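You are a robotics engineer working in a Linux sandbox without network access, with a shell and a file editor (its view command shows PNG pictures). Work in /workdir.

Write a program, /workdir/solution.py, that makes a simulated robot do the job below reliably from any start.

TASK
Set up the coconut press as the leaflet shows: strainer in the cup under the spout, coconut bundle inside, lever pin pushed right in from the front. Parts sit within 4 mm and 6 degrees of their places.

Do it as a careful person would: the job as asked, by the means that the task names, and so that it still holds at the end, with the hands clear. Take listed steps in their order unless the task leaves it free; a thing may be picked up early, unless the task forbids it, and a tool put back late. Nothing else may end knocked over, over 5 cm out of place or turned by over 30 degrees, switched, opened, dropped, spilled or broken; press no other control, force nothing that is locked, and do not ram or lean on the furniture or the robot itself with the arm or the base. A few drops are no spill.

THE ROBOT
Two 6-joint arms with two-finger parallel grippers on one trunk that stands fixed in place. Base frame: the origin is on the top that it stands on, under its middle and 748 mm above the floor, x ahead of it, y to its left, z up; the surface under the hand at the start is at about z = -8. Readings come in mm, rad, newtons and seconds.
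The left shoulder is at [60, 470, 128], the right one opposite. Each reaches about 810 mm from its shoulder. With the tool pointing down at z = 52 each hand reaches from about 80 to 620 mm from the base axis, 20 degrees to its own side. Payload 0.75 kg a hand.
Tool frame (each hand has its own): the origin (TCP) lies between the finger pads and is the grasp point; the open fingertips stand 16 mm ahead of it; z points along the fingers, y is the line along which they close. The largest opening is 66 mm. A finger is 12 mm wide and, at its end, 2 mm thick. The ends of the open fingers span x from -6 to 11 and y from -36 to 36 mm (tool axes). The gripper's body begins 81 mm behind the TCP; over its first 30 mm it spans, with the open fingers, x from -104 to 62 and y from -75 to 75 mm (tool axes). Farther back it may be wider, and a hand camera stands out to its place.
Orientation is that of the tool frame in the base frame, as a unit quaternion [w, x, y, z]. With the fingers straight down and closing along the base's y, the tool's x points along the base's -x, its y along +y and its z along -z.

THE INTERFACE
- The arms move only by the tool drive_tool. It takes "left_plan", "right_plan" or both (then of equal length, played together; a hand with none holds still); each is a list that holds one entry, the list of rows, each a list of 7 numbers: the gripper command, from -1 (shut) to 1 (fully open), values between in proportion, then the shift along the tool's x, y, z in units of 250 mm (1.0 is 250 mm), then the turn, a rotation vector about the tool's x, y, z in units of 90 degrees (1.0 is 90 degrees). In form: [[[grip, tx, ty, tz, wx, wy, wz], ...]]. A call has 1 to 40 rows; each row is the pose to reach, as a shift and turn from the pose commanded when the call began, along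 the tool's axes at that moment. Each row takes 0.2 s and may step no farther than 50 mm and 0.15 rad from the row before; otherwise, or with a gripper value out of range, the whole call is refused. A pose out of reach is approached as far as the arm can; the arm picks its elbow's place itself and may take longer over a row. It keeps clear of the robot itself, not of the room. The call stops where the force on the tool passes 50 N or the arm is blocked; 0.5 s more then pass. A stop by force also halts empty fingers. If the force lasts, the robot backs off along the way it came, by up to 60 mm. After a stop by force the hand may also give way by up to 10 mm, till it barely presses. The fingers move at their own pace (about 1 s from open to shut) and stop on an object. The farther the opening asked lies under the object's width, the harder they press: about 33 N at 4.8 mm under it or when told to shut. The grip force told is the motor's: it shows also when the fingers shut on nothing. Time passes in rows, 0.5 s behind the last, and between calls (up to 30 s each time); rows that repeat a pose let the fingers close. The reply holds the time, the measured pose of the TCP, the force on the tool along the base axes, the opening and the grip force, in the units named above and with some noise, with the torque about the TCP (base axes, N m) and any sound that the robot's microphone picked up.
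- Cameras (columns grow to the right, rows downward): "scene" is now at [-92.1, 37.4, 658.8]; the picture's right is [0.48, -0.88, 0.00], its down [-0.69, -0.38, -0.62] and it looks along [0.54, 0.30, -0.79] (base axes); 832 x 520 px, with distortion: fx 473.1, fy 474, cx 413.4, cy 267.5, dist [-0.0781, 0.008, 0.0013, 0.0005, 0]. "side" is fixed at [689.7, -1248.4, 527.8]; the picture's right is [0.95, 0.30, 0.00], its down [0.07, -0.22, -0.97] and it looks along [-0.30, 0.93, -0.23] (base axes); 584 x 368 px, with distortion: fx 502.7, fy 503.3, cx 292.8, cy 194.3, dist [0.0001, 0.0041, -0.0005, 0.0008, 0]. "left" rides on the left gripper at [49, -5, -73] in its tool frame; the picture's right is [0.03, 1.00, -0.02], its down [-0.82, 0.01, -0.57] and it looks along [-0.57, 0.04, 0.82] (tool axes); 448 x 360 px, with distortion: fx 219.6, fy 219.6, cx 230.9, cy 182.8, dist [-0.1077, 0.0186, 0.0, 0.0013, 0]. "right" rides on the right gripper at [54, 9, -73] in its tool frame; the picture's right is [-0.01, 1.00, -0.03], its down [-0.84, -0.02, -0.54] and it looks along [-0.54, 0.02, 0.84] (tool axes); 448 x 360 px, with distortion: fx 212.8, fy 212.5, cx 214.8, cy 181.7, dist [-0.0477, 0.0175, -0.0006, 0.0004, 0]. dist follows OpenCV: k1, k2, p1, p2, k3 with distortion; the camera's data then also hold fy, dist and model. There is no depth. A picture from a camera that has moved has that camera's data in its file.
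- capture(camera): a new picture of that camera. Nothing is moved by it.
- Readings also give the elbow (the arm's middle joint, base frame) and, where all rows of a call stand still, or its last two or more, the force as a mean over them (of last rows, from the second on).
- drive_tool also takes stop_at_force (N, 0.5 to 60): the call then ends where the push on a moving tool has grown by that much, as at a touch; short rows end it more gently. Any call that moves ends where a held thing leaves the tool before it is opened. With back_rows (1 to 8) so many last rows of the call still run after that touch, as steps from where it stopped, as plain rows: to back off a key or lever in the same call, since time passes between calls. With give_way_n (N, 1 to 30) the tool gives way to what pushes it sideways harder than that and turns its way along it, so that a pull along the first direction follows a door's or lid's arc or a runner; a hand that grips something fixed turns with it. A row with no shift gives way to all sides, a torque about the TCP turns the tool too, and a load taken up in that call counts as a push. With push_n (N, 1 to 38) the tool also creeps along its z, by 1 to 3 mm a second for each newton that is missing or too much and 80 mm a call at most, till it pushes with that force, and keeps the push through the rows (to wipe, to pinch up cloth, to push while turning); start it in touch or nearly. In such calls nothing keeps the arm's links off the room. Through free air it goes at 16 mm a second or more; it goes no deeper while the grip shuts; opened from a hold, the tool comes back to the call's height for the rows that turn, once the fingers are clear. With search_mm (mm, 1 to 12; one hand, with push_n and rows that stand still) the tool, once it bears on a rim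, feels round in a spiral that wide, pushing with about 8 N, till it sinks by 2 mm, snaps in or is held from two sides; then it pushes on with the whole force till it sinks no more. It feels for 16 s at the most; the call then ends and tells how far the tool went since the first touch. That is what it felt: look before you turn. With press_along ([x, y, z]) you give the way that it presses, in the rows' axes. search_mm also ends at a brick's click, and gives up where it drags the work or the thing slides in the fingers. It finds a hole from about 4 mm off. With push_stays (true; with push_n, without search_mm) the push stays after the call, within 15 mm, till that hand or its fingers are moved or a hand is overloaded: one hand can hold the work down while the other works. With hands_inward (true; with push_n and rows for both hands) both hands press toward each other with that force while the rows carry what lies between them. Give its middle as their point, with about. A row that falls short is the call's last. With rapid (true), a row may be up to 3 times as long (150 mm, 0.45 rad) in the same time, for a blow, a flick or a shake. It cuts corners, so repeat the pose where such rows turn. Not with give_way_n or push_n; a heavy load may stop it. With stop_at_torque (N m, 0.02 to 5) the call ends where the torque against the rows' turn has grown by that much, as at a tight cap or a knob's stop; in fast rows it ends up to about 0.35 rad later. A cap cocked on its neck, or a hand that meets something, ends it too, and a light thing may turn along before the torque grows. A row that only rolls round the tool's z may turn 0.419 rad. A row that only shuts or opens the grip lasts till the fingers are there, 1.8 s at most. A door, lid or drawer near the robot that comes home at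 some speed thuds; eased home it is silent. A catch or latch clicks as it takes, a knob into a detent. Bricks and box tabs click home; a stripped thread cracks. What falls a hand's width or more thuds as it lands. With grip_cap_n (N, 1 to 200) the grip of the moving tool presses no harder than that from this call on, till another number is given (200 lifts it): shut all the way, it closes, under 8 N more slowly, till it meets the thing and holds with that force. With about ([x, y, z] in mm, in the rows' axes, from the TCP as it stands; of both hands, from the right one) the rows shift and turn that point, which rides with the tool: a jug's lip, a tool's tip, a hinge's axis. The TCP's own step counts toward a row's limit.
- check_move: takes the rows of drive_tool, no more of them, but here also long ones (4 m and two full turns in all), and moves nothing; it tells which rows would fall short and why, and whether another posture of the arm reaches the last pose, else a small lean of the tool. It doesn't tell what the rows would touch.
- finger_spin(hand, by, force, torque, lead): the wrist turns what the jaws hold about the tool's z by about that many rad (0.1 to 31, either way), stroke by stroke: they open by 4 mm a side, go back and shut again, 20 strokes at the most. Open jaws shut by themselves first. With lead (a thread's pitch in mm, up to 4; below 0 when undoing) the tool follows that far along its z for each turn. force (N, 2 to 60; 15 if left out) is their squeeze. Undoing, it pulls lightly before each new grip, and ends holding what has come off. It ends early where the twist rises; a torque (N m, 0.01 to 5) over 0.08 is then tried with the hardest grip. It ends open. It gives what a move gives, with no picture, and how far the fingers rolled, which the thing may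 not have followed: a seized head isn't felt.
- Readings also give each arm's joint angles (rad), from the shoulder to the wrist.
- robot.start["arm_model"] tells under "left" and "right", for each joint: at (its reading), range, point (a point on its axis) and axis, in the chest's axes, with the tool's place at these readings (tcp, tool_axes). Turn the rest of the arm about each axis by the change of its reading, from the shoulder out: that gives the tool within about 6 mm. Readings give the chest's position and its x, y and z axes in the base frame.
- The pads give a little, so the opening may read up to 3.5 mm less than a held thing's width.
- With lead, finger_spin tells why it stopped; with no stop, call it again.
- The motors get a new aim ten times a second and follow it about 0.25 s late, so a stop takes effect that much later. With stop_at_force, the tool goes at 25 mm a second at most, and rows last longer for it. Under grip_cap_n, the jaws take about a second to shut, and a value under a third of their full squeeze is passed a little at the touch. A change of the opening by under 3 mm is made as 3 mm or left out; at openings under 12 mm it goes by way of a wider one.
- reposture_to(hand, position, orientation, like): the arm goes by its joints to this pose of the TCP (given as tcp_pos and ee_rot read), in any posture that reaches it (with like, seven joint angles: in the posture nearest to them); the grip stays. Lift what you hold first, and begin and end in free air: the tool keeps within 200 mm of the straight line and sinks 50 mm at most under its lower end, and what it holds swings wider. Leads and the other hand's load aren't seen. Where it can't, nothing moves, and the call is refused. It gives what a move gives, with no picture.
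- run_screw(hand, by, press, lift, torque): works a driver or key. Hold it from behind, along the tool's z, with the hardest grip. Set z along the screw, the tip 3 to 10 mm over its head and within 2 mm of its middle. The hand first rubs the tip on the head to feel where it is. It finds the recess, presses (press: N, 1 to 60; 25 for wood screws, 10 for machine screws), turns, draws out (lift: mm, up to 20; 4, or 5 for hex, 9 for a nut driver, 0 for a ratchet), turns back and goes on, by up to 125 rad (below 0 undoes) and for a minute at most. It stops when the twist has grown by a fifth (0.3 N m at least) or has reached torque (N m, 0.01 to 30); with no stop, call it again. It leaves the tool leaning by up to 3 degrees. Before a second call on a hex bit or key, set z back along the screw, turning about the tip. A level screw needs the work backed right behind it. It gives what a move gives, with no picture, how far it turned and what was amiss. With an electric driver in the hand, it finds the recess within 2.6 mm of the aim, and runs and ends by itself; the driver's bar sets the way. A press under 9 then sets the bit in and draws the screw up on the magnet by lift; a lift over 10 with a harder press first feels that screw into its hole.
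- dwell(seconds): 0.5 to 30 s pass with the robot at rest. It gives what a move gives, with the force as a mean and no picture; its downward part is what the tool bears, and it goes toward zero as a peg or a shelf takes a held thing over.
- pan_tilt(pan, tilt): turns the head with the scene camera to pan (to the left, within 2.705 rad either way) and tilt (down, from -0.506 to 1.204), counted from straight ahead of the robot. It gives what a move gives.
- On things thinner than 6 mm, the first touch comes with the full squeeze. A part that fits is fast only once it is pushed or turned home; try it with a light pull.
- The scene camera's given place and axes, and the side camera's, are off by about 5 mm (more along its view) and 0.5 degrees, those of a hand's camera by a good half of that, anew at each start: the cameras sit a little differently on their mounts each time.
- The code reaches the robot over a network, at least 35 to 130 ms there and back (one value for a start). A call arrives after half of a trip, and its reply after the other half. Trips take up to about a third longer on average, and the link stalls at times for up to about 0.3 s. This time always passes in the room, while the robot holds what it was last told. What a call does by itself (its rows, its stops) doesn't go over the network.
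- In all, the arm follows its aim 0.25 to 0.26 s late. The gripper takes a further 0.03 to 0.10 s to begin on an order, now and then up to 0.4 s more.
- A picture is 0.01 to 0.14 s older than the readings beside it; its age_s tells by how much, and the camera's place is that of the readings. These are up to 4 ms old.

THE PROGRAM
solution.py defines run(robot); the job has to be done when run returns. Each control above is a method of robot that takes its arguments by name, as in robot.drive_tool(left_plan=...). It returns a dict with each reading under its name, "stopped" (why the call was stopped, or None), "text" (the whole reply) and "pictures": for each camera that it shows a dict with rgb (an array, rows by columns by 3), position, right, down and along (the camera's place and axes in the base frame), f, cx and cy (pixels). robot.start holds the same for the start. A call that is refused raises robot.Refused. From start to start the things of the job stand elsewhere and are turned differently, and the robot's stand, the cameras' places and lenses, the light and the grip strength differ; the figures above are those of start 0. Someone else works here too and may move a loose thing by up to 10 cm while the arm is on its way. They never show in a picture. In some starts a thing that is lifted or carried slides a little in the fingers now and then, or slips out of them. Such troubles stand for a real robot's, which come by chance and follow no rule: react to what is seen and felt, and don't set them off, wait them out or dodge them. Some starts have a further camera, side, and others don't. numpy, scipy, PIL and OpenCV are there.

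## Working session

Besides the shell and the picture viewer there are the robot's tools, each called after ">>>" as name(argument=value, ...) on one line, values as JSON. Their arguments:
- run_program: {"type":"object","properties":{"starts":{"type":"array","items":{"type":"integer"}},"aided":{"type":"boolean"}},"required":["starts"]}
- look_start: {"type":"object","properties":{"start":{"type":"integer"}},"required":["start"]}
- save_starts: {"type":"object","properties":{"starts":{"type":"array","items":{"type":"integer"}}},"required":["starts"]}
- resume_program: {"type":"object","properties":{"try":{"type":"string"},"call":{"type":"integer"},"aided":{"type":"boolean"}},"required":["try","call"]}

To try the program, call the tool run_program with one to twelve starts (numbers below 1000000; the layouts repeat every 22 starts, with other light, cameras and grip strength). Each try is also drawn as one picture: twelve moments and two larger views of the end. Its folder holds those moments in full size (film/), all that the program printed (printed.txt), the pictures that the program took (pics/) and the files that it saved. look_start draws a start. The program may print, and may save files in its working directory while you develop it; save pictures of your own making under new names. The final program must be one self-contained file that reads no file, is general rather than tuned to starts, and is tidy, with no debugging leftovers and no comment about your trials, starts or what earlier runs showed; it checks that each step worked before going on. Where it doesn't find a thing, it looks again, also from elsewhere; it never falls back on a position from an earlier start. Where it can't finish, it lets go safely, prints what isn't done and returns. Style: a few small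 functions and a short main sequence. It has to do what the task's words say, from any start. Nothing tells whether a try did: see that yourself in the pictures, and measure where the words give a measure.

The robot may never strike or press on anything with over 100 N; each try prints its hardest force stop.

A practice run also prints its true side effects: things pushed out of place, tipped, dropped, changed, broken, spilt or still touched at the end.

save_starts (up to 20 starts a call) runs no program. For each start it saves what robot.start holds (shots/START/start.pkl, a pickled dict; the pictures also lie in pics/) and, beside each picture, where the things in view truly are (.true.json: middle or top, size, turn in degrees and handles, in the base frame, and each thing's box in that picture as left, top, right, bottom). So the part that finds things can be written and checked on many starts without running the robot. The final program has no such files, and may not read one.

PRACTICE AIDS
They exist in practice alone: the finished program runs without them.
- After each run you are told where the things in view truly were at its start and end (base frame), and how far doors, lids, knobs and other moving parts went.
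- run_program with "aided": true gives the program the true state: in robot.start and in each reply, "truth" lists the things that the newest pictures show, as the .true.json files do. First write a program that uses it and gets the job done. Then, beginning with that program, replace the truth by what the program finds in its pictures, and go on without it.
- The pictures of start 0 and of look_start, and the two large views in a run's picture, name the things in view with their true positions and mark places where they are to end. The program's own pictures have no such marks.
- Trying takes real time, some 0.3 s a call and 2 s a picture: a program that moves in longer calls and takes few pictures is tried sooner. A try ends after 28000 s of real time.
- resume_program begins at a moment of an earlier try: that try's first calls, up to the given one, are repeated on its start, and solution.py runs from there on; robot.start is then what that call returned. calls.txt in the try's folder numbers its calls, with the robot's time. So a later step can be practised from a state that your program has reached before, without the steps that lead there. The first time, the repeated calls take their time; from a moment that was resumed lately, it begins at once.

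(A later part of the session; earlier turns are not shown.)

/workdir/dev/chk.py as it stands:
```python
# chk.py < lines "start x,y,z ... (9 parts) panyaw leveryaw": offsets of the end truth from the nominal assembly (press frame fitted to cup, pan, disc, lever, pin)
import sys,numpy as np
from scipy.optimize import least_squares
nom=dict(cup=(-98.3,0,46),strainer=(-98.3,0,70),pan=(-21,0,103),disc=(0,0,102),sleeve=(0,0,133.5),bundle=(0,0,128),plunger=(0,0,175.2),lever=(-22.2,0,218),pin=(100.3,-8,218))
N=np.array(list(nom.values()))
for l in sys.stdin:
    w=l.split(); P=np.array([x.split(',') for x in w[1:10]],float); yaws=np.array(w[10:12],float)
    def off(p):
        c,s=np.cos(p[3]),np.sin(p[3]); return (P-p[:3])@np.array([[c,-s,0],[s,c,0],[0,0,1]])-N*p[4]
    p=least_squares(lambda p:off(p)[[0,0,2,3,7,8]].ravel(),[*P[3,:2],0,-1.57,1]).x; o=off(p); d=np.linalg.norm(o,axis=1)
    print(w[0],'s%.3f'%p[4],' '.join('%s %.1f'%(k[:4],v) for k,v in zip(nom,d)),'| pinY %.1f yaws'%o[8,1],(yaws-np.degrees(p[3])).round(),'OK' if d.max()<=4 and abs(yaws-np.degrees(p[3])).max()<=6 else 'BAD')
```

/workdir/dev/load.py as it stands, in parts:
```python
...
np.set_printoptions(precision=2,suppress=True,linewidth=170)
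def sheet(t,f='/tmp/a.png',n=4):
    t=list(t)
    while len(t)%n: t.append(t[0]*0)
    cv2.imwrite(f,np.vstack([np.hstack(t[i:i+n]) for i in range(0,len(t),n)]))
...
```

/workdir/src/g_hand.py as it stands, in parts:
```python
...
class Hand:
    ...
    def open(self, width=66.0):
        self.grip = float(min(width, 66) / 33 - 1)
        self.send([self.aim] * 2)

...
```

>>> run_program(starts=[198,199,200,201,202,203])

```text
start 198: the program ran to its end; ended at 798 s after 555 calls; force stops 0; side effects: none; picture: runs/035_start198/film.png
truly, at the start (base frame, mm): milk cup middle [89.0, 266.0, 15.0], turned 96.0 degrees; milk strainer middle [214.0, 499.0, 4.0], turned 137.0 degrees; spouted pan middle [343.0, 471.0, 3.0], turned -63.0 degrees; drain disc middle [416.0, 352.0, -2.0], turned 73.0 degrees; pierced sleeve middle [509.0, 522.0, 27.0], turned 22.0 degrees; coconut bundle middle [224.0, -92.0, 11.0], turned -103.0 degrees; plunger middle [444.0, -93.0, 18.0], turned -55.0 degrees; press lever middle [193.0, 161.0, 5.0], turned -79.0 degrees; pivot pin middle [335.0, -13.0, 1.0], turned -73.0 degrees; powder drawer middle [290.0, -349.0, 15.0], turned -97.0 degrees; clamp plate middle [481.0, -475.0, 8.0], turned -84.0 degrees; plate rest middle [481.0, -475.0, -2.0], turned -84.0 degrees; picture leaflet middle [604.0, 221.0, 123.0], turned -83.0 degrees; spacer middle [291.0, -254.0, 6.0], turned -92.0 degrees; copper hopper middle [475.0, -249.0, 21.0], turned -99.0 degrees; wing nut middle [297.0, -202.0, 4.0], turned -46.0 degrees
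truly, at the end (base frame, mm): milk cup middle [329.0, 255.0, 35.0], turned 11.0 degrees; milk strainer middle [329.0, 254.0, 57.0], turned 51.0 degrees; spouted pan middle [335.0, 182.0, 88.0], turned -85.0 degrees; drain disc middle [338.0, 163.0, 87.0], turned -56.0 degrees; pierced sleeve middle [338.0, 163.0, 116.0], turned -156.0 degrees; coconut bundle middle [337.0, 162.0, 111.0], turned -40.0 degrees; plunger middle [338.0, 163.0, 156.0], turned 71.0 degrees; press lever middle [336.0, 184.0, 194.0], turned -85.0 degrees; pivot pin middle [338.0, 71.0, 194.0], turned -84.0 degrees; powder drawer middle [290.0, -349.0, 15.0], turned -97.0 degrees; woven tray middle [135.0, 748.0, 5.0], turned -85.0 degrees; drip plate middle [388.0, 723.0, 1.0], turned -86.0 degrees; coffee cup middle [310.0, 860.0, 27.0], turned -61.0 degrees; clamp plate middle [481.0, -475.0, 8.0], turned -84.0 degrees; plate rest middle [481.0, -475.0, -2.0], turned -84.0 degrees; spacer middle [291.0, -254.0, 6.0], turned -92.0 degrees

start 199: the program ran to its end; ended at 764 s after 511 calls; force stops 0; side effects: none; picture: runs/035_start199/film.png
truly, at the start (base frame, mm): milk cup middle [118.0, 324.0, 17.0], turned 44.0 degrees; milk strainer middle [215.0, 410.0, 6.0], turned -67.0 degrees; spouted pan middle [327.0, 410.0, 5.0], turned -100.0 degrees; drain disc middle [463.0, 511.0, 0.0], turned -84.0 degrees; pierced sleeve middle [368.0, 304.0, 30.0], turned 173.0 degrees; coconut bundle middle [328.0, -55.0, 13.0], turned -74.0 degrees; plunger middle [411.0, 99.0, 21.0], turned -83.0 degrees; press lever middle [210.0, 107.0, 8.0], turned -85.0 degrees; pivot pin middle [336.0, -136.0, 3.0], turned -99.0 degrees; powder drawer middle [277.0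, -393.0, 16.0], turned -79.0 degrees; washing-up liquid middle [435.0, -269.0, 95.0], turned 175.0 degrees; copper hopper middle [450.0, -375.0, 24.0], turned -48.0 degrees; clamp plate middle [468.0, -504.0, 9.0], turned -86.0 degrees; plate rest middle [468.0, -504.0, 0.0], turned -86.0 degrees; wing nut middle [339.0, -261.0, 4.0], turned -135.0 degrees; picture leaflet middle [568.0, 171.0, 123.0], turned -86.0 degrees
truly, at the end (base frame, mm): milk cup middle [292.0, 230.0, 39.0], turned -13.0 degrees; milk strainer middle [292.0, 229.0, 62.0], turned -108.0 degrees; spouted pan middle [297.0, 155.0, 94.0], turned -86.0 degrees; drain disc middle [299.0, 134.0, 93.0], turned 124.0 degrees; pierced sleeve middle [300.0, 135.0, 123.0], turned 106.0 degrees; coconut bundle middle [300.0, 135.0, 118.0], turned 92.0 degrees; plunger middle [300.0, 135.0, 164.0], turned -82.0 degrees; press lever middle [296.0, 158.0, 204.0], turned -85.0 degrees; pivot pin middle [298.0, 39.0, 205.0], turned -86.0 degrees; drip plate middle [301.0, 670.0, 2.0], turned -107.0 degrees; powder drawer middle [277.0, -393.0, 16.0], turned -79.0 degrees; woven tray middle [109.0, 712.0, 6.0], turned -83.0 degrees; coffee cup middle [273.0, 822.0, 27.0], turned -51.0 degrees; clamp plate middle [468.0, -504.0, 9.0], turned -86.0 degrees; copper hopper middle [450.0, -375.0, 24.0], turned -48.0 degrees; washing-up liquid middle [435.0, -269.0, 95.0], turned 175.0 degrees

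start 200: the program ran to its end; ended at 788 s after 513 calls; force stops 0; side effects: none; picture: runs/035_start200/film.png
truly, at the start (base frame, mm): milk cup middle [323.0, 382.0, 18.0], turned -126.0 degrees; milk strainer middle [272.0, 479.0, 7.0], turned -103.0 degrees; spouted pan middle [84.0, 235.0, 6.0], turned 89.0 degrees; drain disc middle [447.0, 583.0, 1.0], turned -52.0 degrees; pierced sleeve middle [431.0, 369.0, 31.0], turned 98.0 degrees; coconut bundle middle [122.0, -4.0, 14.0], turned -111.0 degrees; plunger middle [467.0, 164.0, 22.0], turned 113.0 degrees; press lever middle [197.0, 200.0, 9.0], turned -99.0 degrees; pivot pin middle [450.0, 39.0, 4.0], turned -74.0 degrees; clamp plate middle [395.0, -509.0, 11.0], turned -77.0 degrees; plate rest middle [395.0, -509.0, 1.0], turned -77.0 degrees; washing-up liquid middle [567.0, 471.0, 96.0], turned -38.0 degrees; picture leaflet middle [572.0, -523.0, 123.0], turned -93.0 degrees; powder drawer middle [177.0, -320.0, 19.0], turned -90.0 degrees; wing nut middle [299.0, -243.0, 6.0], turned -151.0 degrees; copper hopper middle [446.0, -254.0, 26.0], turned -150.0 degrees
truly, at the end (base frame, mm): milk cup middle [337.0, 267.0, 39.0], turned 137.0 degrees; milk strainer middle [337.0, 267.0, 63.0], turned -146.0 degrees; spouted pan middle [331.0, 193.0, 95.0], turned -91.0 degrees; drain disc middle [331.0, 173.0, 94.0], turned 169.0 degrees; pierced sleeve middle [332.0, 173.0, 124.0], turned 24.0 degrees; coconut bundle middle [331.0, 174.0, 119.0], turned -160.0 degrees; plunger middle [331.0, 173.0, 165.0], turned 110.0 degrees; press lever middle [332.0, 195.0, 205.0], turned -93.0 degrees; pivot pin middle [317.0, 78.0, 205.0], turned -93.0 degrees;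 clamp plate middle [395.0, -509.0, 11.0], turned -77.0 degrees; plate rest middle [395.0, -509.0, 1.0], turned -77.0 degrees; woven tray middle [241.0, 819.0, 7.0], turned -142.0 degrees; powder drawer middle [177.0, -320.0, 19.0], turned -90.0 degrees; drip plate middle [450.0, 749.0, 3.0], turned -124.0 degrees; picture leaflet middle [572.0, -523.0, 123.0], turned -93.0 degrees; coffee cup middle [420.0, 866.0, 27.0], turned -60.0 degrees
Setback: the left arm was stopped: stopped in row 7 (left hand): the held thing left the tool; the commanded pose is now the measured one
Setback: the lever is not in the fingers
Setback: the left arm was stopped: stopped in row 7 (left hand): the held thing left the tool; the commanded pose is now the measured one
Setback: the lever is not in the fingers

start 201: the program ran to its end; ended at 877 s after 615 calls; force stops 0; side effects: none; picture: runs/035_start201/film.png
truly, at the start (base frame, mm): milk cup middle [122.0, 306.0, 24.0], turned -101.0 degrees; milk strainer middle [263.0, 414.0, 11.0], turned -76.0 degrees; spouted pan middle [360.0, 432.0, 10.0], turned -91.0 degrees; drain disc middle [367.0, 559.0, 5.0], turned -30.0 degrees; pierced sleeve middle [496.0, 414.0, 38.0], turned -147.0 degrees; coconut bundle middle [306.0, -78.0, 20.0], turned -101.0 degrees; plunger middle [83.0, 82.0, 28.0], turned -122.0 degrees; press lever middle [255.0, 187.0, 14.0], turned -97.0 degrees; pivot pin middle [373.0, -21.0, 9.0], turned -95.0 degrees; clamp plate middle [364.0, -486.0, 14.0], turned -115.0 degrees; plate rest middle [364.0, -486.0, 5.0], turned -115.0 degrees; powder drawer middle [252.0, -344.0, 22.0], turned -124.0 degrees; picture leaflet middle [546.0, -540.0, 137.0], turned -96.0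 degrees; copper hopper middle [402.0, -266.0, 26.0], turned -91.0 degrees; wing nut middle [291.0, -246.0, 9.0], turned -145.0 degrees; spacer middle [169.0, -272.0, 13.0], turned -41.0 degrees
truly, at the end (base frame, mm): milk cup middle [348.0, 269.0, 47.0], turned -95.0 degrees; milk strainer middle [348.0, 269.0, 72.0], turned -128.0 degrees; spouted pan middle [339.0, 188.0, 107.0], turned -96.0 degrees; drain disc middle [336.0, 167.0, 106.0], turned 53.0 degrees; pierced sleeve middle [335.0, 167.0, 139.0], turned -155.0 degrees; coconut bundle middle [338.0, 165.0, 133.0], turned -131.0 degrees; plunger middle [334.0, 167.0, 183.0], turned -173.0 degrees; press lever middle [339.0, 190.0, 227.0], turned -96.0 degrees; pivot pin middle [318.0, 63.0, 227.0], turned -98.0 degrees; clamp plate middle [364.0, -486.0, 14.0], turned -115.0 degrees; plate rest middle [364.0, -486.0, 5.0], turned -115.0 degrees; woven tray middle [252.0, 779.0, 11.0], turned -96.0 degrees; powder drawer middle [252.0, -344.0, 22.0], turned -124.0 degrees; picture leaflet middle [546.0, -540.0, 137.0], turned -96.0 degrees; drip plate middle [454.0, 701.0, 7.0], turned -129.0 degrees; spacer middle [169.0, -272.0, 13.0], turned -41.0 degrees
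Setback: the lever is not where it should be

start 202: the program ran to its end; ended at 734 s after 486 calls; force stops 0; side effects: none; picture: runs/035_start202/film.png
truly, at the start (base frame, mm): milk cup middle [168.0, 338.0, 22.0], turned -88.0 degrees; milk strainer middle [324.0, 493.0, 10.0], turned -126.0 degrees; spouted pan middle [334.0, 382.0, 9.0], turned -105.0 degrees; drain disc middle [451.0, 93.0, 4.0], turned 77.0 degrees; pierced sleeve middle [437.0, 217.0, 35.0], turned -128.0 degrees; coconut bundle middle [290.0, -64.0, 18.0], turned -78.0 degrees; plunger middle [470.0, 400.0, 25.0], turned 71.0 degrees; press lever middle [245.0, 149.0, 12.0], turned -95.0 degrees; pivot pin middle [368.0, -99.0, 7.0], turned -92.0 degrees; powder drawer middle [249.0, -379.0, 22.0], turned -77.0 degrees; clamp plate middle [423.0, -562.0, 14.0], turned -111.0 degrees; plate rest middle [423.0, -562.0, 4.0], turned -111.0 degrees; copper hopper middle [468.0, -325.0, 25.0], turned -110.0 degrees; spacer middle [171.0, -297.0, 13.0], turned -138.0 degrees; spacer middle [274.0, -239.0, 13.0], turned -133.0 degrees; picture leaflet middle [601.0, -552.0, 128.0], turned -91.0 degrees
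truly, at the end (base frame, mm): milk cup middle [333.0, 230.0, 44.0], turned -90.0 degrees; milk strainer middle [333.0, 231.0, 67.0], turned 113.0 degrees; spouted pan middle [331.0, 153.0, 100.0], turned -91.0 degrees; drain disc middle [331.0, 133.0, 99.0], turned 90.0 degrees; pierced sleeve middle [333.0, 133.0, 130.0], turned 158.0 degrees; coconut bundle middle [331.0, 131.0, 125.0], turned -7.0 degrees; plunger middle [333.0, 133.0, 172.0], turned 24.0 degrees; press lever middle [332.0, 156.0, 213.0], turned -91.0 degrees; pivot pin middle [322.0, 35.0, 213.0], turned -91.0 degrees; powder drawer middle [249.0, -379.0, 22.0], turned -77.0 degrees; woven tray middle [192.0, 736.0, 11.0], turned -91.0 degrees; clamp plate middle [423.0, -562.0, 14.0], turned -111.0 degrees; plate rest middle [423.0, -562.0, 4.0], turned -111.0 degrees; drip plate middle [426.0, 685.0, 6.0], turned -55.0 degrees; coffee cup middle [393.0, 818.0, 34.0], turned -80.0 degrees; spacer middle [171.0, -297.0, 13.0], turned -138.0 degrees

start 203: the simulator could not run this start; take another
```

```bash
cd /workdir/dev; cat > ends.txt <<'E'
198 329,255,35 329,254,57 335,182,88 338,163,87 338,163,116 337,162,111 338,163,156 336,184,194 338,71,194 -85 -85
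199 292,230,39 292,229,62 297,155,94 299,134,93 300,135,123 300,135,118 300,135,164 296,158,204 298,39,205 -86 -85
200 337,267,39 337,267,63 331,193,95 331,173,94 332,173,124 331,174,119 331,173,165 332,195,205 317,78,205 -91 -93
201 348,269,47 348,269,72 339,188,107 336,167,106 335,167,139 338,165,133 334,167,183 339,190,227 318,63,227 -96 -96
202 333,230,44 333,231,67 331,153,100 331,133,99 333,133,130 331,131,125 333,133,172 332,156,213 322,35,213 -91 -91
E
python chk.py < ends.txt
```

```text
198 s0.926 cup 0.7 stra 0.4 pan 1.2 disc 1.0 slee 1.0 bund 1.7 plun 1.7 leve 0.6 pin 0.6 | pinY -0.2 yaws [-0. -0.] OK
199 s0.962 cup 0.3 stra 0.8 pan 0.6 disc 1.5 slee 1.5 bund 1.5 plun 1.6 leve 1.7 pin 0.6 | pinY 0.3 yaws [-0.  1.] OK
200 s0.960 cup 0.8 stra 0.5 pan 1.2 disc 0.6 slee 1.4 bund 1.1 plun 1.3 leve 0.6 pin 0.6 | pinY 0.2 yaws [3. 1.] OK
201 s1.047 cup 0.4 stra 0.4 pan 0.6 disc 0.9 slee 1.9 bund 2.0 plun 2.9 leve 0.4 pin 0.6 | pinY 0.6 yaws [0. 0.] OK
202 s0.983 cup 0.2 stra 1.3 pan 1.1 disc 0.4 slee 1.8 bund 2.4 plun 2.0 leve 1.0 pin 0.3 | pinY 0.2 yaws [-0. -0.] OK
```

View /workdir/runs/035_start201/film.png

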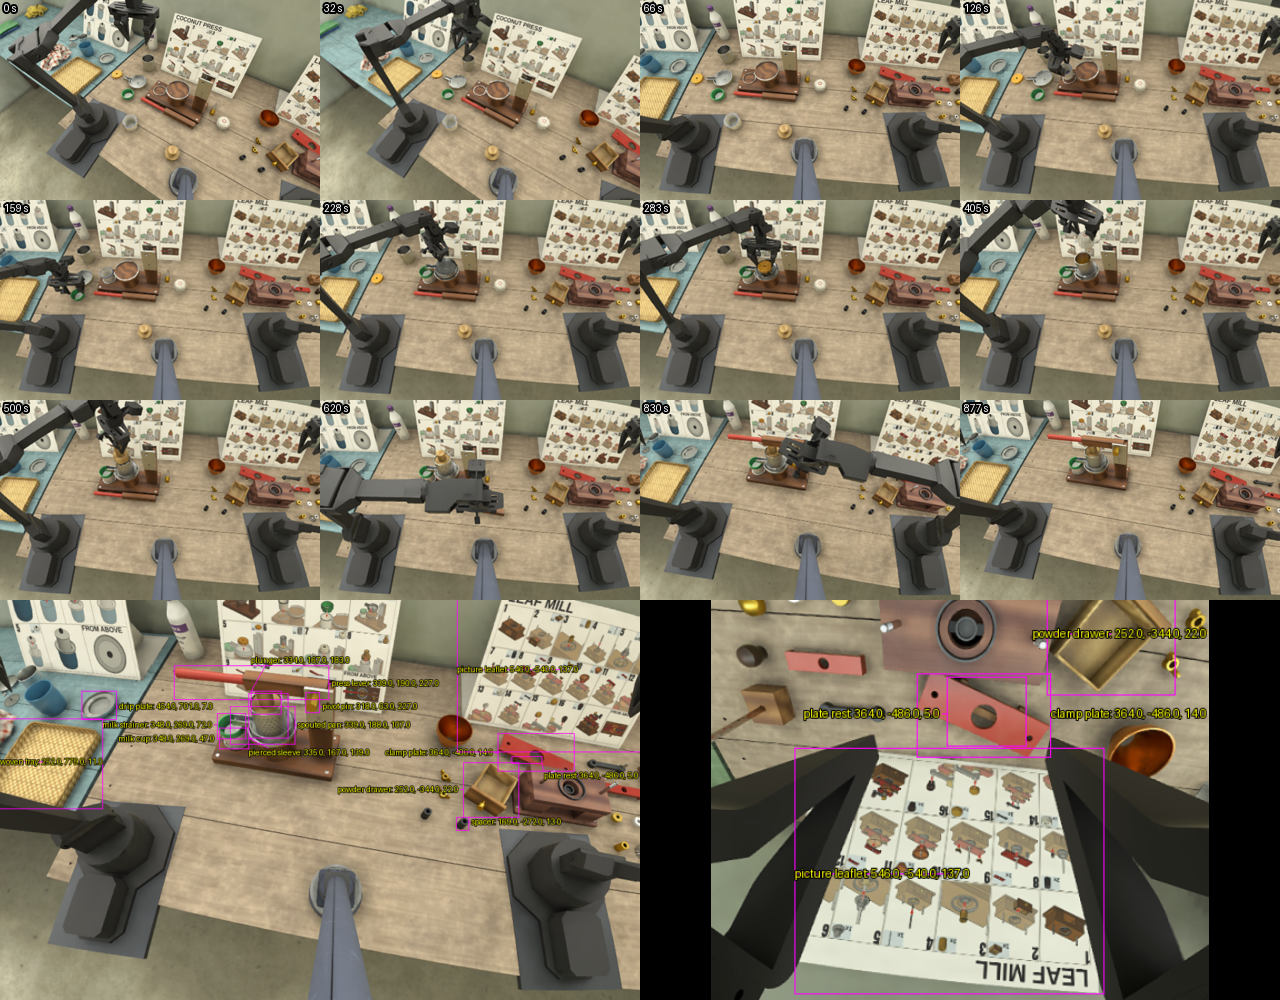

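```bash
cd /workdir; cat src/*.py | cmp - solution.py && echo "solution.py is the clean build"; md5sum solution.py runs/035_start201/solution.py; ls runs | tail -7
```

```text
solution.py is the clean build
ec7320d5f674f8b771e63fb479285172  solution.py
ec7320d5f674f8b771e63fb479285172  runs/035_start201/solution.py
034_start196
034_start197
035_start198
035_start199
035_start200
035_start201
035_start202
```

>>> run_program(starts=[204,205,206,207,208,209,211])

```text
start 204: the program ran to its end; ended at 688 s after 469 calls; force stops 0; side effects: none; picture: runs/036_start204/film.png
truly, at the start (base frame, mm): milk cup middle [165.0, 252.0, 22.0], turned -112.0 degrees; milk strainer middle [261.0, 474.0, 11.0], turned -78.0 degrees; spouted pan middle [396.0, 400.0, 10.0], turned -129.0 degrees; drain disc middle [230.0, 353.0, 6.0], turned 70.0 degrees; pierced sleeve middle [600.0, 476.0, 35.0], turned -6.0 degrees; coconut bundle middle [312.0, -119.0, 19.0], turned -125.0 degrees; plunger middle [456.0, 67.0, 26.0], turned -162.0 degrees; press lever middle [239.0, 144.0, 13.0], turned -93.0 degrees; pivot pin middle [409.0, -53.0, 9.0], turned -71.0 degrees; powder drawer middle [243.0, -362.0, 22.0], turned -46.0 degrees; clamp plate middle [443.0, -486.0, 16.0], turned -87.0 degrees; plate rest middle [443.0, -486.0, 6.0], turned -87.0 degrees; copper hopper middle [450.0, -302.0, 28.0], turned -76.0 degrees; wing nut middle [297.0, -255.0, 11.0], turned -96.0 degrees; picture leaflet middle [595.0, -569.0, 133.0], turned -95.0 degrees; spacer middle [195.0, -254.0, 15.0], turned -62.0 degrees
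truly, at the end (base frame, mm): milk cup middle [381.0, 224.0, 43.0], turned 153.0 degrees; milk strainer middle [381.0, 224.0, 65.0], turned -128.0 degrees; spouted pan middle [375.0, 152.0, 96.0], turned -95.0 degrees; drain disc middle [374.0, 134.0, 95.0], turned 20.0 degrees; pierced sleeve middle [373.0, 135.0, 124.0], turned 9.0 degrees; coconut bundle middle [374.0, 132.0, 119.0], turned -132.0 degrees; plunger middle [372.0, 135.0, 163.0], turned -167.0 degrees; press lever middle [375.0, 154.0, 202.0], turned -95.0 degrees; pivot pin middle [358.0, 42.0, 202.0], turned -95.0 degrees; powder drawer middle [243.0, -362.0, 22.0], turned -46.0 degrees; woven tray middle [293.0, 791.0, 12.0], turned -77.0 degrees; clamp plate middle [443.0, -486.0, 16.0], turned -87.0 degrees; plate rest middle [443.0, -486.0, 6.0], turned -87.0 degrees; drip plate middle [475.0, 655.0, 7.0], turned -91.0 degrees; copper hopper middle [450.0, -302.0, 28.0], turned -76.0 degrees; wing nut middle [297.0, -255.0, 11.0], turned -96.0 degrees
Setback: the sleeve is not where it should be

start 205: the program ran to its end; ended at 4255 s after 1885 calls; force stops 0; side effects: none; picture: runs/036_start205/film.png
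truly, at the start (base frame, mm): milk cup middle [252.0, 308.0, 14.0], turned -103.0 degrees; milk strainer middle [170.0, 367.0, 2.0], turned -140.0 degrees; spouted pan middle [376.0, 394.0, 1.0], turned -96.0 degrees; drain disc middle [382.0, 275.0, -4.0], turned -44.0 degrees; pierced sleeve middle [515.0, 457.0, 27.0], turned -30.0 degrees; coconut bundle middle [172.0, -86.0, 10.0], turned -98.0 degrees; plunger middle [346.0, -113.0, 17.0], turned 101.0 degrees; press lever middle [275.0, 115.0, 4.0], turned -93.0 degrees; pivot pin middle [455.0, -145.0, 0.0], turned -72.0 degrees; powder drawer middle [253.0, -409.0, 14.0], turned -112.0 degrees; copper hopper middle [432.0, -425.0, 20.0], turned -55.0 degrees; clamp plate middle [416.0, -566.0, 7.0], turned -96.0 degrees; plate rest middle [416.0, -566.0, -3.0], turned -96.0 degrees; wing nut middle [283.0, -304.0, 1.0], turned -136.0 degrees; wing nut middle [359.0, -281.0, 1.0], turned -89.0 degrees; picture leaflet middle [570.0, -614.0, 120.0], turned -96.0 degrees
truly, at the end (base frame, mm): milk cup middle [375.0, 187.0, 35.0], turned 160.0 degrees; milk strainer middle [376.0, 187.0, 58.0], turned -176.0 degrees; spouted pan middle [366.0, 113.0, 89.0], turned -96.0 degrees; drain disc middle [364.0, 93.0, 88.0], turned -20.0 degrees; pierced sleeve middle [364.0, 94.0, 119.0], turned -14.0 degrees; coconut bundle middle [309.0, 47.0, 31.0], turned 74.0 degrees; plunger middle [364.0, 93.0, 121.0], turned -70.0 degrees; press lever middle [276.0, 115.0, 4.0], turned -94.0 degrees; pivot pin middle [455.0, -145.0, 0.0], turned -72.0 degrees; woven tray middle [288.0, 719.0, 3.0], turned -99.0 degrees; powder drawer middle [253.0, -409.0, 14.0], turned -112.0 degrees; copper hopper middle [432.0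, -425.0, 20.0], turned -55.0 degrees; clamp plate middle [416.0, -566.0, 7.0], turned -96.0 degrees; plate rest middle [416.0, -566.0, -3.0], turned -96.0 degrees; wing nut middle [283.0, -304.0, 1.0], turned -136.0 degrees; drip plate middle [478.0, 655.0, -2.0], turned -81.0 degrees
Setback: the left arm was stopped: stopped in row 9 (left hand): the held thing left the tool; the commanded pose is now the measured one
Setback: the bundle is not in the fingers
Setback: the bundle is not where it should be
Setback: the bundle is not to be seen
Setback: the bundle is not where it should be
Setback: the left arm was stopped: out of reach
Setback: the bundle is not where it should be
Setback: the bundle can't be brought in as it is held
Setback: the sleeve is not where it should be
Setback: the plunger is not in the fingers
Setback: the plunger is not to be seen
Setback: the plunger is not to be seen
Setback: the plunger is not to be seen
Setback: the plunger is not to be seen
Setback: the plunger is not to be seen
Setback: the plunger is not to be seen
Setback: the plunger is not to be seen
Setback: the plunger is not to be seen
Setback: the plunger is not to be seen
Setback: the plunger is not to be seen
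Setback: the plunger is not to be seen
Setback: the plunger is not to be seen
Setback: the plunger is not to be seen
Setback: the plunger is not to be seen
Setback: the plunger is not to be seen
Setback: the plunger is not to be seen
Setback: the plunger is not to be seen
Setback: the plunger is not to be seen
Setback: the plunger is not to be seen
Not done: these parts are not in their places: plunger, lever, pin

start 206: the program ran to its end; ended at 664 s after 457 calls; force stops 0; side effects: none; picture: runs/036_start206/film.png
truly, at the start (base frame, mm): milk cup middle [92.0, 329.0, 18.0], turned 134.0 degrees; milk strainer middle [214.0, 469.0, 6.0], turned -90.0 degrees; spouted pan middle [336.0, 341.0, 5.0], turned -110.0 degrees; drain disc middle [345.0, 514.0, 0.0], turned 0.0 degrees; pierced sleeve middle [39.0, -122.0, 30.0], turned -161.0 degrees; coconut bundle middle [210.0, -87.0, 14.0], turned -110.0 degrees; plunger middle [471.0, 401.0, 21.0], turned -125.0 degrees; press lever middle [126.0, 105.0, 8.0], turned -92.0 degrees; pivot pin middle [308.0, -73.0, 4.0], turned -60.0 degrees; powder drawer middle [266.0, -375.0, 17.0], turned -88.0 degrees; clamp plate middle [438.0, -530.0, 10.0], turned -87.0 degrees; plate rest middle [438.0, -530.0, 0.0], turned -87.0 degrees; spacer middle [185.0, -330.0, 9.0], turned -100.0 degrees; copper hopper middle [456.0, -319.0, 25.0], turned -53.0 degrees; wing nut middle [249.0, -271.0, 6.0], turned -95.0 degrees; picture leaflet middle [598.0, -551.0, 121.0], turned -87.0 degrees
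truly, at the end (base frame, mm): milk cup middle [272.0, 204.0, 38.0], turned -103.0 degrees; milk strainer middle [272.0, 204.0, 61.0], turned -147.0 degrees; spouted pan middle [275.0, 133.0, 93.0], turned -87.0 degrees; drain disc middle [277.0, 112.0, 92.0], turned -122.0 degrees; pierced sleeve middle [278.0, 113.0, 122.0], turned -132.0 degrees; coconut bundle middle [276.0, 110.0, 116.0], turned -153.0 degrees; plunger middle [278.0, 113.0, 162.0], turned -86.0 degrees; press lever middle [276.0, 134.0, 201.0], turned -87.0 degrees; pivot pin middle [275.0, 18.0, 201.0], turned -86.0 degrees; drip plate middle [315.0, 673.0, 3.0], turned -51.0 degrees; powder drawer middle [266.0, -375.0, 17.0], turned -88.0 degrees; coffee cup middle [286.0, 804.0, 30.0], turned -43.0 degrees; woven tray middle [97.0, 721.0, 8.0], turned -82.0 degrees; clamp plate middle [438.0, -530.0, 10.0], turned -87.0 degrees; spacer middle [185.0, -330.0, 9.0], turned -100.0 degrees; plate rest middle [438.0, -530.0, 0.0], turned -87.0 degrees

start 207: the program ran to its end; ended at 730 s after 517 calls; force stops 0; side effects: none; picture: runs/036_start207/film.png
truly, at the start (base frame, mm): milk cup middle [243.0, 381.0, 21.0], turned -67.0 degrees; milk strainer middle [314.0, 520.0, 9.0], turned -98.0 degrees; spouted pan middle [434.0, 506.0, 8.0], turned -156.0 degrees; drain disc middle [208.0, 553.0, 3.0], turned -159.0 degrees; pierced sleeve middle [503.0, -103.0, 34.0], turned 85.0 degrees; coconut bundle middle [264.0, -61.0, 17.0], turned 29.0 degrees; plunger middle [347.0, 384.0, 24.0], turned -16.0 degrees; press lever middle [200.0, 210.0, 11.0], turned -77.0 degrees; pivot pin middle [393.0, -111.0, 7.0], turned -103.0 degrees; powder drawer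 middle [300.0, -333.0, 20.0], turned -108.0 degrees; washing-up liquid middle [169.0, -268.0, 98.0], turned 47.0 degrees; clamp plate middle [446.0, -489.0, 14.0], turned -94.0 degrees; plate rest middle [446.0, -489.0, 3.0], turned -94.0 degrees; copper hopper middle [450.0, -326.0, 24.0], turned -77.0 degrees; picture leaflet middle [602.0, -529.0, 124.0], turned -94.0 degrees; spacer middle [247.0, -229.0, 12.0], turned -59.0 degrees
truly, at the end (base frame, mm): milk cup middle [368.0, 265.0, 43.0], turned -161.0 degrees; milk strainer middle [368.0, 265.0, 66.0], turned 137.0 degrees; spouted pan middle [364.0, 188.0, 99.0], turned -93.0 degrees; drain disc middle [363.0, 167.0, 98.0], turned -180.0 degrees; pierced sleeve middle [362.0, 166.0, 129.0], turned 64.0 degrees; coconut bundle middle [364.0, 168.0, 124.0], turned 59.0 degrees; plunger middle [363.0, 166.0, 171.0], turned -64.0 degrees; press lever middle [363.0, 190.0, 212.0], turned -93.0 degrees; pivot pin middle [348.0, 70.0, 212.0], turned -93.0 degrees; woven tray middle [250.0, 776.0, 10.0], turned -94.0 degrees; powder drawer middle [300.0, -333.0, 20.0], turned -108.0 degrees; washing-up liquid middle [169.0, -268.0, 98.0], turned 47.0 degrees; clamp plate middle [446.0, -489.0, 14.0], turned -94.0 degrees; plate rest middle [446.0, -489.0, 3.0], turned -94.0 degrees; copper hopper middle [450.0, -326.0, 24.0], turned -77.0 degrees; drip plate middle [475.0, 720.0, 5.0], turned -49.0 degrees

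start 208: the program ran to its end; ended at 845 s after 546 calls; force stops 0; side effects: none; picture: runs/036_start208/film.png
truly, at the start (base frame, mm): milk cup middle [226.0, 358.0, 18.0], turned -28.0 degrees; milk strainer middle [252.0, 507.0, 5.0], turned 135.0 degrees; spouted pan middle [336.0, 443.0, 4.0], turned -102.0 degrees; drain disc middle [435.0, 86.0, -1.0], turned 29.0 degrees; pierced sleeve middle [473.0, -100.0, 32.0], turned 39.0 degrees; coconut bundle middle [289.0, -15.0, 13.0], turned 81.0 degrees; plunger middle [450.0, 515.0, 21.0], turned -65.0 degrees; press lever middle [183.0, 173.0, 7.0], turned -88.0 degrees; pivot pin middle [374.0, -105.0, 2.0], turned -77.0 degrees; clamp plate middle [416.0, -485.0, 8.0], turned -94.0 degrees; powder drawer middle [236.0, -338.0, 17.0], turned -114.0 degrees; plate rest middle [416.0, -485.0, -2.0], turned -94.0 degrees; copper hopper middle [376.0, -312.0, 19.0], turned -52.0 degrees; picture leaflet middle [572.0, -526.0, 131.0], turned -94.0 degrees; wing nut middle [358.0, -231.0, 2.0], turned -120.0 degrees; wing nut middle [293.0, -217.0, 2.0], turned -40.0 degrees
truly, at the end (base frame, mm): milk cup middle [340.0, 275.0, 41.0], turned -122.0 degrees; milk strainer middle [340.0, 275.0, 66.0], turned 86.0 degrees; spouted pan middle [336.0, 193.0, 101.0], turned -93.0 degrees; drain disc middle [336.0, 170.0, 100.0], turned 160.0 degrees; pierced sleeve middle [336.0, 171.0, 134.0], turned -162.0 degrees; coconut bundle middle [334.0, 168.0, 128.0], turned -118.0 degrees; plunger middle [335.0, 170.0, 178.0], turned -112.0 degrees; press lever middle [334.0, 195.0, 222.0], turned -93.0 degrees; pivot pin middle [319.0, 67.0, 223.0], turned -93.0 degrees; clamp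 plate middle [416.0, -485.0, 8.0], turned -94.0 degrees; powder drawer middle [236.0, -338.0, 17.0], turned -114.0 degrees; plate rest middle [416.0, -485.0, -2.0], turned -94.0 degrees; woven tray middle [215.0, 817.0, 5.0], turned -104.0 degrees; drip plate middle [410.0, 709.0, 1.0], turned -58.0 degrees; copper hopper middle [376.0, -312.0, 19.0], turned -52.0 degrees; picture leaflet middle [572.0, -526.0, 131.0], turned -94.0 degrees

start 209: the program ran to its end; ended at 675 s after 487 calls; force stops 0; side effects: none; picture: runs/036_start209/film.png
truly, at the start (base frame, mm): milk cup middle [197.0, 365.0, 14.0], turned -82.0 degrees; milk strainer middle [278.0, 504.0, 3.0], turned -96.0 degrees; spouted pan middle [312.0, 387.0, 2.0], turned -97.0 degrees; drain disc middle [376.0, 252.0, -2.0], turned -180.0 degrees; pierced sleeve middle [314.0, -123.0, 27.0], turned -32.0 degrees; coconut bundle middle [255.0, -40.0, 11.0], turned -108.0 degrees; plunger middle [516.0, 497.0, 18.0], turned -64.0 degrees; press lever middle [144.0, 71.0, 5.0], turned -86.0 degrees; pivot pin middle [395.0, 7.0, 1.0], turned -58.0 degrees; powder drawer middle [261.0, -363.0, 16.0], turned -53.0 degrees; clamp plate middle [484.0, -530.0, 8.0], turned -99.0 degrees; copper hopper middle [482.0, -336.0, 22.0], turned -106.0 degrees; plate rest middle [484.0, -530.0, -2.0], turned -99.0 degrees; spacer middle [247.0, -257.0, 7.0], turned -55.0 degrees; picture leaflet middle [564.0, 218.0, 130.0], turned -85.0 degrees; washing-up liquid middle [494.0, -219.0, 93.0], turned -60.0 degrees
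truly, at the end (base frame, mm): milk cup middle [291.0, 246.0, 35.0], turned -167.0 degrees; milk strainer middle [291.0, 244.0, 57.0], turned -136.0 degrees; spouted pan middle [298.0, 173.0, 88.0], turned -86.0 degrees; drain disc middle [300.0, 153.0, 87.0], turned 125.0 degrees; pierced sleeve middle [301.0, 153.0, 116.0], turned -23.0 degrees; coconut bundle middle [301.0, 153.0, 111.0], turned -179.0 degrees; plunger middle [301.0, 154.0, 155.0], turned -14.0 degrees; press lever middle [297.0, 176.0, 194.0], turned -85.0 degrees; pivot pin middle [300.0, 62.0, 194.0], turned -87.0 degrees; drip plate middle [267.0, 729.0, 0.0], turned -95.0 degrees; powder drawer middle [261.0, -363.0, 16.0], turned -53.0 degrees; coffee cup middle [289.0, 836.0, 26.0], turned -58.0 degrees; woven tray middle [71.0, 757.0, 5.0], turned -82.0 degrees; clamp plate middle [484.0, -530.0, 8.0], turned -99.0 degrees; plate rest middle [484.0, -530.0, -2.0], turned -99.0 degrees; spacer middle [247.0, -257.0, 7.0], turned -55.0 degrees

start 211: the program ran to its end; ended at 886 s after 620 calls; force stops 0; side effects: none; picture: runs/036_start211/film.png
truly, at the start (base frame, mm): milk cup middle [252.0, 343.0, 17.0], turned -80.0 degrees; milk strainer middle [337.0, 432.0, 4.0], turned -113.0 degrees; spouted pan middle [462.0, 440.0, 3.0], turned 96.0 degrees; drain disc middle [495.0, 66.0, -2.0], turned -108.0 degrees; pierced sleeve middle [178.0, 118.0, 30.0], turned -94.0 degrees; coconut bundle middle [235.0, -101.0, 13.0], turned -118.0 degrees; plunger middle [472.0, 291.0, 20.0], turned -16.0 degrees; press lever middle [279.0, 115.0, 6.0], turned -97.0 degrees; pivot pin middle [441.0, -76.0, 2.0], turned -74.0 degrees; copper hopper middle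 [388.0, -378.0, 22.0], turned -89.0 degrees; powder drawer middle [239.0, -392.0, 15.0], turned -89.0 degrees; clamp plate middle [412.0, -548.0, 7.0], turned -99.0 degrees; plate rest middle [412.0, -548.0, -2.0], turned -99.0 degrees; spacer middle [187.0, -303.0, 6.0], turned -47.0 degrees; wing nut middle [237.0, -278.0, 4.0], turned -78.0 degrees; wing nut middle [375.0, -266.0, 4.0], turned -67.0 degrees
truly, at the end (base frame, mm): milk cup middle [385.0, 210.0, 39.0], turned -177.0 degrees; milk strainer middle [386.0, 210.0, 63.0], turned -165.0 degrees; spouted pan middle [377.0, 133.0, 97.0], turned -96.0 degrees; drain disc middle [375.0, 112.0, 96.0], turned 50.0 degrees; pierced sleeve middle [376.0, 111.0, 128.0], turned -98.0 degrees; coconut bundle middle [373.0, 112.0, 123.0], turned -83.0 degrees; plunger middle [376.0, 111.0, 171.0], turned -83.0 degrees; press lever middle [377.0, 135.0, 213.0], turned -97.0 degrees; pivot pin middle [354.0, 12.0, 213.0], turned -98.0 degrees; woven tray middle [280.0, 711.0, 4.0], turned -102.0 degrees; powder drawer middle [239.0, -392.0, 15.0], turned -89.0 degrees; copper hopper middle [388.0, -378.0, 22.0], turned -89.0 degrees; clamp plate middle [412.0, -548.0, 7.0], turned -99.0 degrees; plate rest middle [412.0, -548.0, -2.0], turned -99.0 degrees; spacer middle [187.0, -303.0, 6.0], turned -47.0 degrees; wing nut middle [237.0, -278.0, 4.0], turned -78.0 degrees
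Setback: the lever can't be brought in as it is held
```

```bash
cd /workdir/dev; cat >> ends.txt <<'E'
204 381,224,43 381,224,65 375,152,96 374,134,95 373,135,124 374,132,119 372,135,163 375,154,202 358,42,202 -95 -95
206 272,204,38 272,204,61 275,133,93 277,112,92 278,113,122 276,110,116 278,113,162 276,134,201 275,18,201 -87 -87
207 368,265,43 368,265,66 364,188,99 363,167,98 362,166,129 364,168,124 363,166,171 363,190,212 348,70,212 -93 -93
208 340,275,41 340,275,66 336,193,101 336,170,100 336,171,134 334,168,128 335,170,178 334,195,222 319,67,223 -93 -93
209 291,246,35 291,244,57 298,173,88 300,153,87 301,153,116 301,153,111 301,154,155 297,176,194 300,62,194 -86 -85
211 385,210,39 386,210,63 377,133,97 375,112,96 376,111,128 373,112,123 376,111,171 377,135,213 354,12,213 -96 -97
E
python chk.py < ends.txt | tail -6; cp ../solution.py /workdir/dev/solution_036.py
ls ../runs/036_start205/film; ls ../runs/036_start205/pics | grep -c png; grep -n dwell ../runs/036_start205/calls.txt
```

```text
204 s0.923 cup 0.2 stra 0.3 pan 0.9 disc 0.8 slee 1.6 bund 1.6 plun 2.1 leve 0.2 pin 0.3 | pinY -0.2 yaws [-0. -0.] OK
206 s0.941 cup 1.1 stra 0.9 pan 1.4 disc 0.6 slee 1.5 bund 2.6 plun 2.0 leve 0.8 pin 0.5 | pinY 0.2 yaws [-0. -0.] OK
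207 s0.985 cup 0.5 stra 0.7 pan 0.7 disc 1.2 slee 1.9 bund 1.8 plun 2.2 leve 0.7 pin 0.5 | pinY -0.4 yaws [0. 0.] OK
208 s1.054 cup 0.3 stra 0.5 pan 0.7 disc 2.3 slee 2.0 bund 3.3 plun 1.7 leve 1.6 pin 1.1 | pinY -0.6 yaws [0. 0.] OK
209 s0.926 cup 0.7 stra 1.4 pan 1.1 disc 1.8 slee 2.4 bund 2.4 plun 1.8 leve 1.0 pin 0.7 | pinY -0.2 yaws [-1. -0.] OK
211 s1.010 cup 0.7 stra 0.9 pan 0.5 disc 0.9 slee 2.1 bund 1.5 plun 2.4 leve 0.9 pin 0.7 | pinY -0.6 yaws [ 1. -0.] OK
00_0s.png
01_743s.png
02_1313s.png
03_2108s.png
04_2686s.png
05_2978s.png
06_3276s.png
07_3512s.png
08_3804s.png
09_4101s.png
10_4163s.png
11_4255s.png
606
291:291 429.7 s dwell
512:512 919.7 s dwell
```

View /workdir/runs/036_start205/film.png

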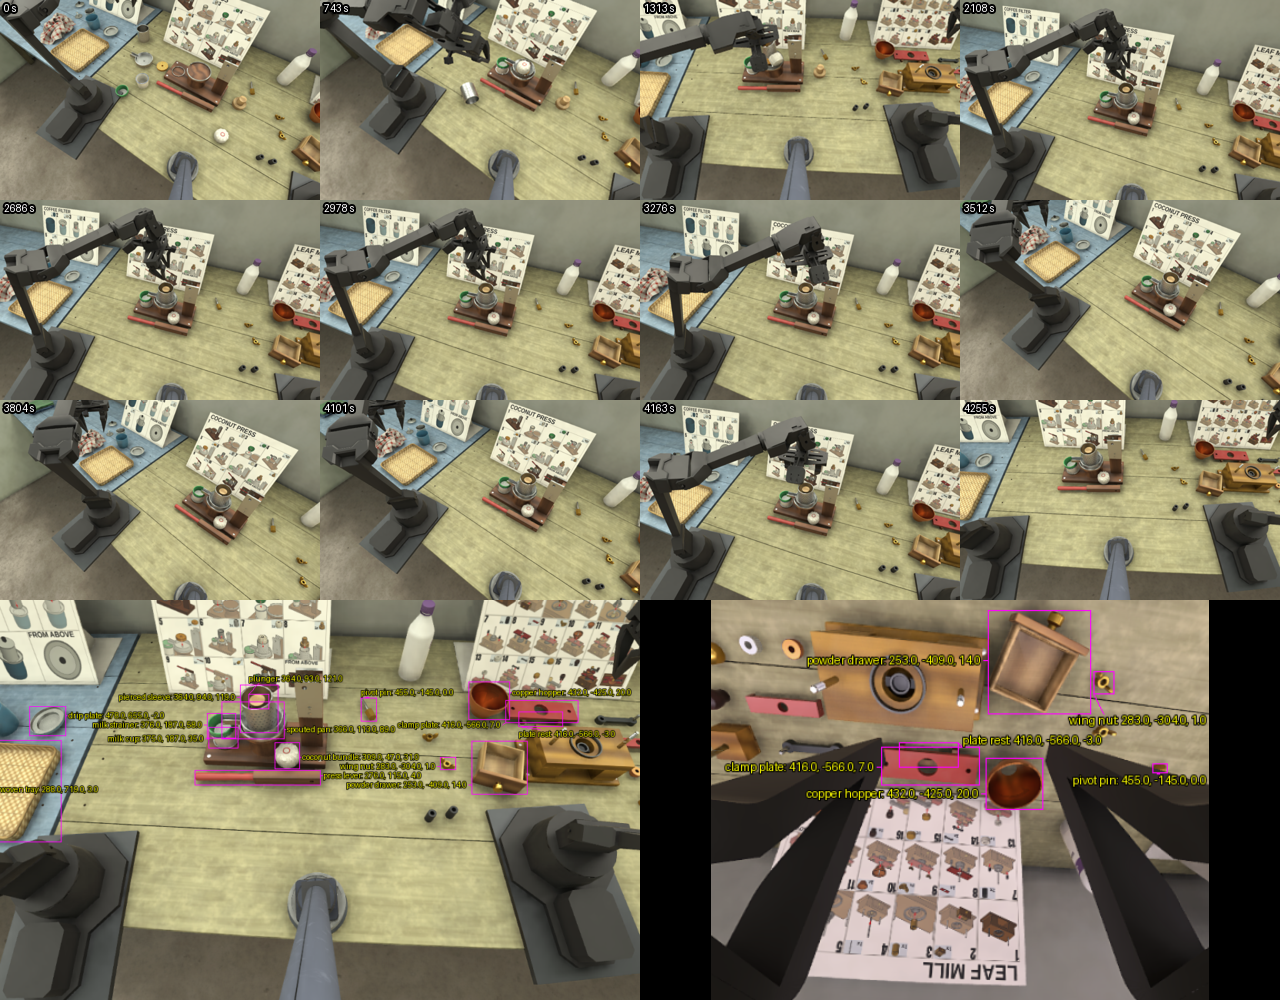

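```bash
cd /workdir; cat > dev/caps.py <<'E'
# caps.py RUNDIR from to [every] : contact sheet of the program's captures between two calls
import sys,glob,json,cv2,numpy as np
d='/workdir/runs/'+sys.argv[1]; a,b=int(sys.argv[2]),int(sys.argv[3]); k=int(sys.argv[4]) if len(sys.argv)>4 else 1
C=[l.split() for l in open(d+'/calls.txt') if 'capture' in l]
F=sorted((f for f in glob.glob(d+'/pics/*.png') if '/000_' not in f),key=lambda f:int(f.split('/')[-1].split('_')[0])); assert len(C)==len(F),(len(C),len(F))
T=[]
for c,f in [(c,f) for c,f in zip(C,F) if a<=int(c[0])<=b][::k]:
    im=cv2.resize(cv2.imread(f),(260,208),interpolation=cv2.INTER_AREA); cv2.putText(im,c[0],(3,16),0,.6,(0,0,255),2); T.append(im)
while len(T)%5: T.append(T[0]*0)
cv2.imwrite('/tmp/a.png',np.vstack([np.hstack(T[i:i+5]) for i in range(0,len(T),5)]))
E
python dev/caps.py 036_start205 283 345
```

```text
(no output)
```

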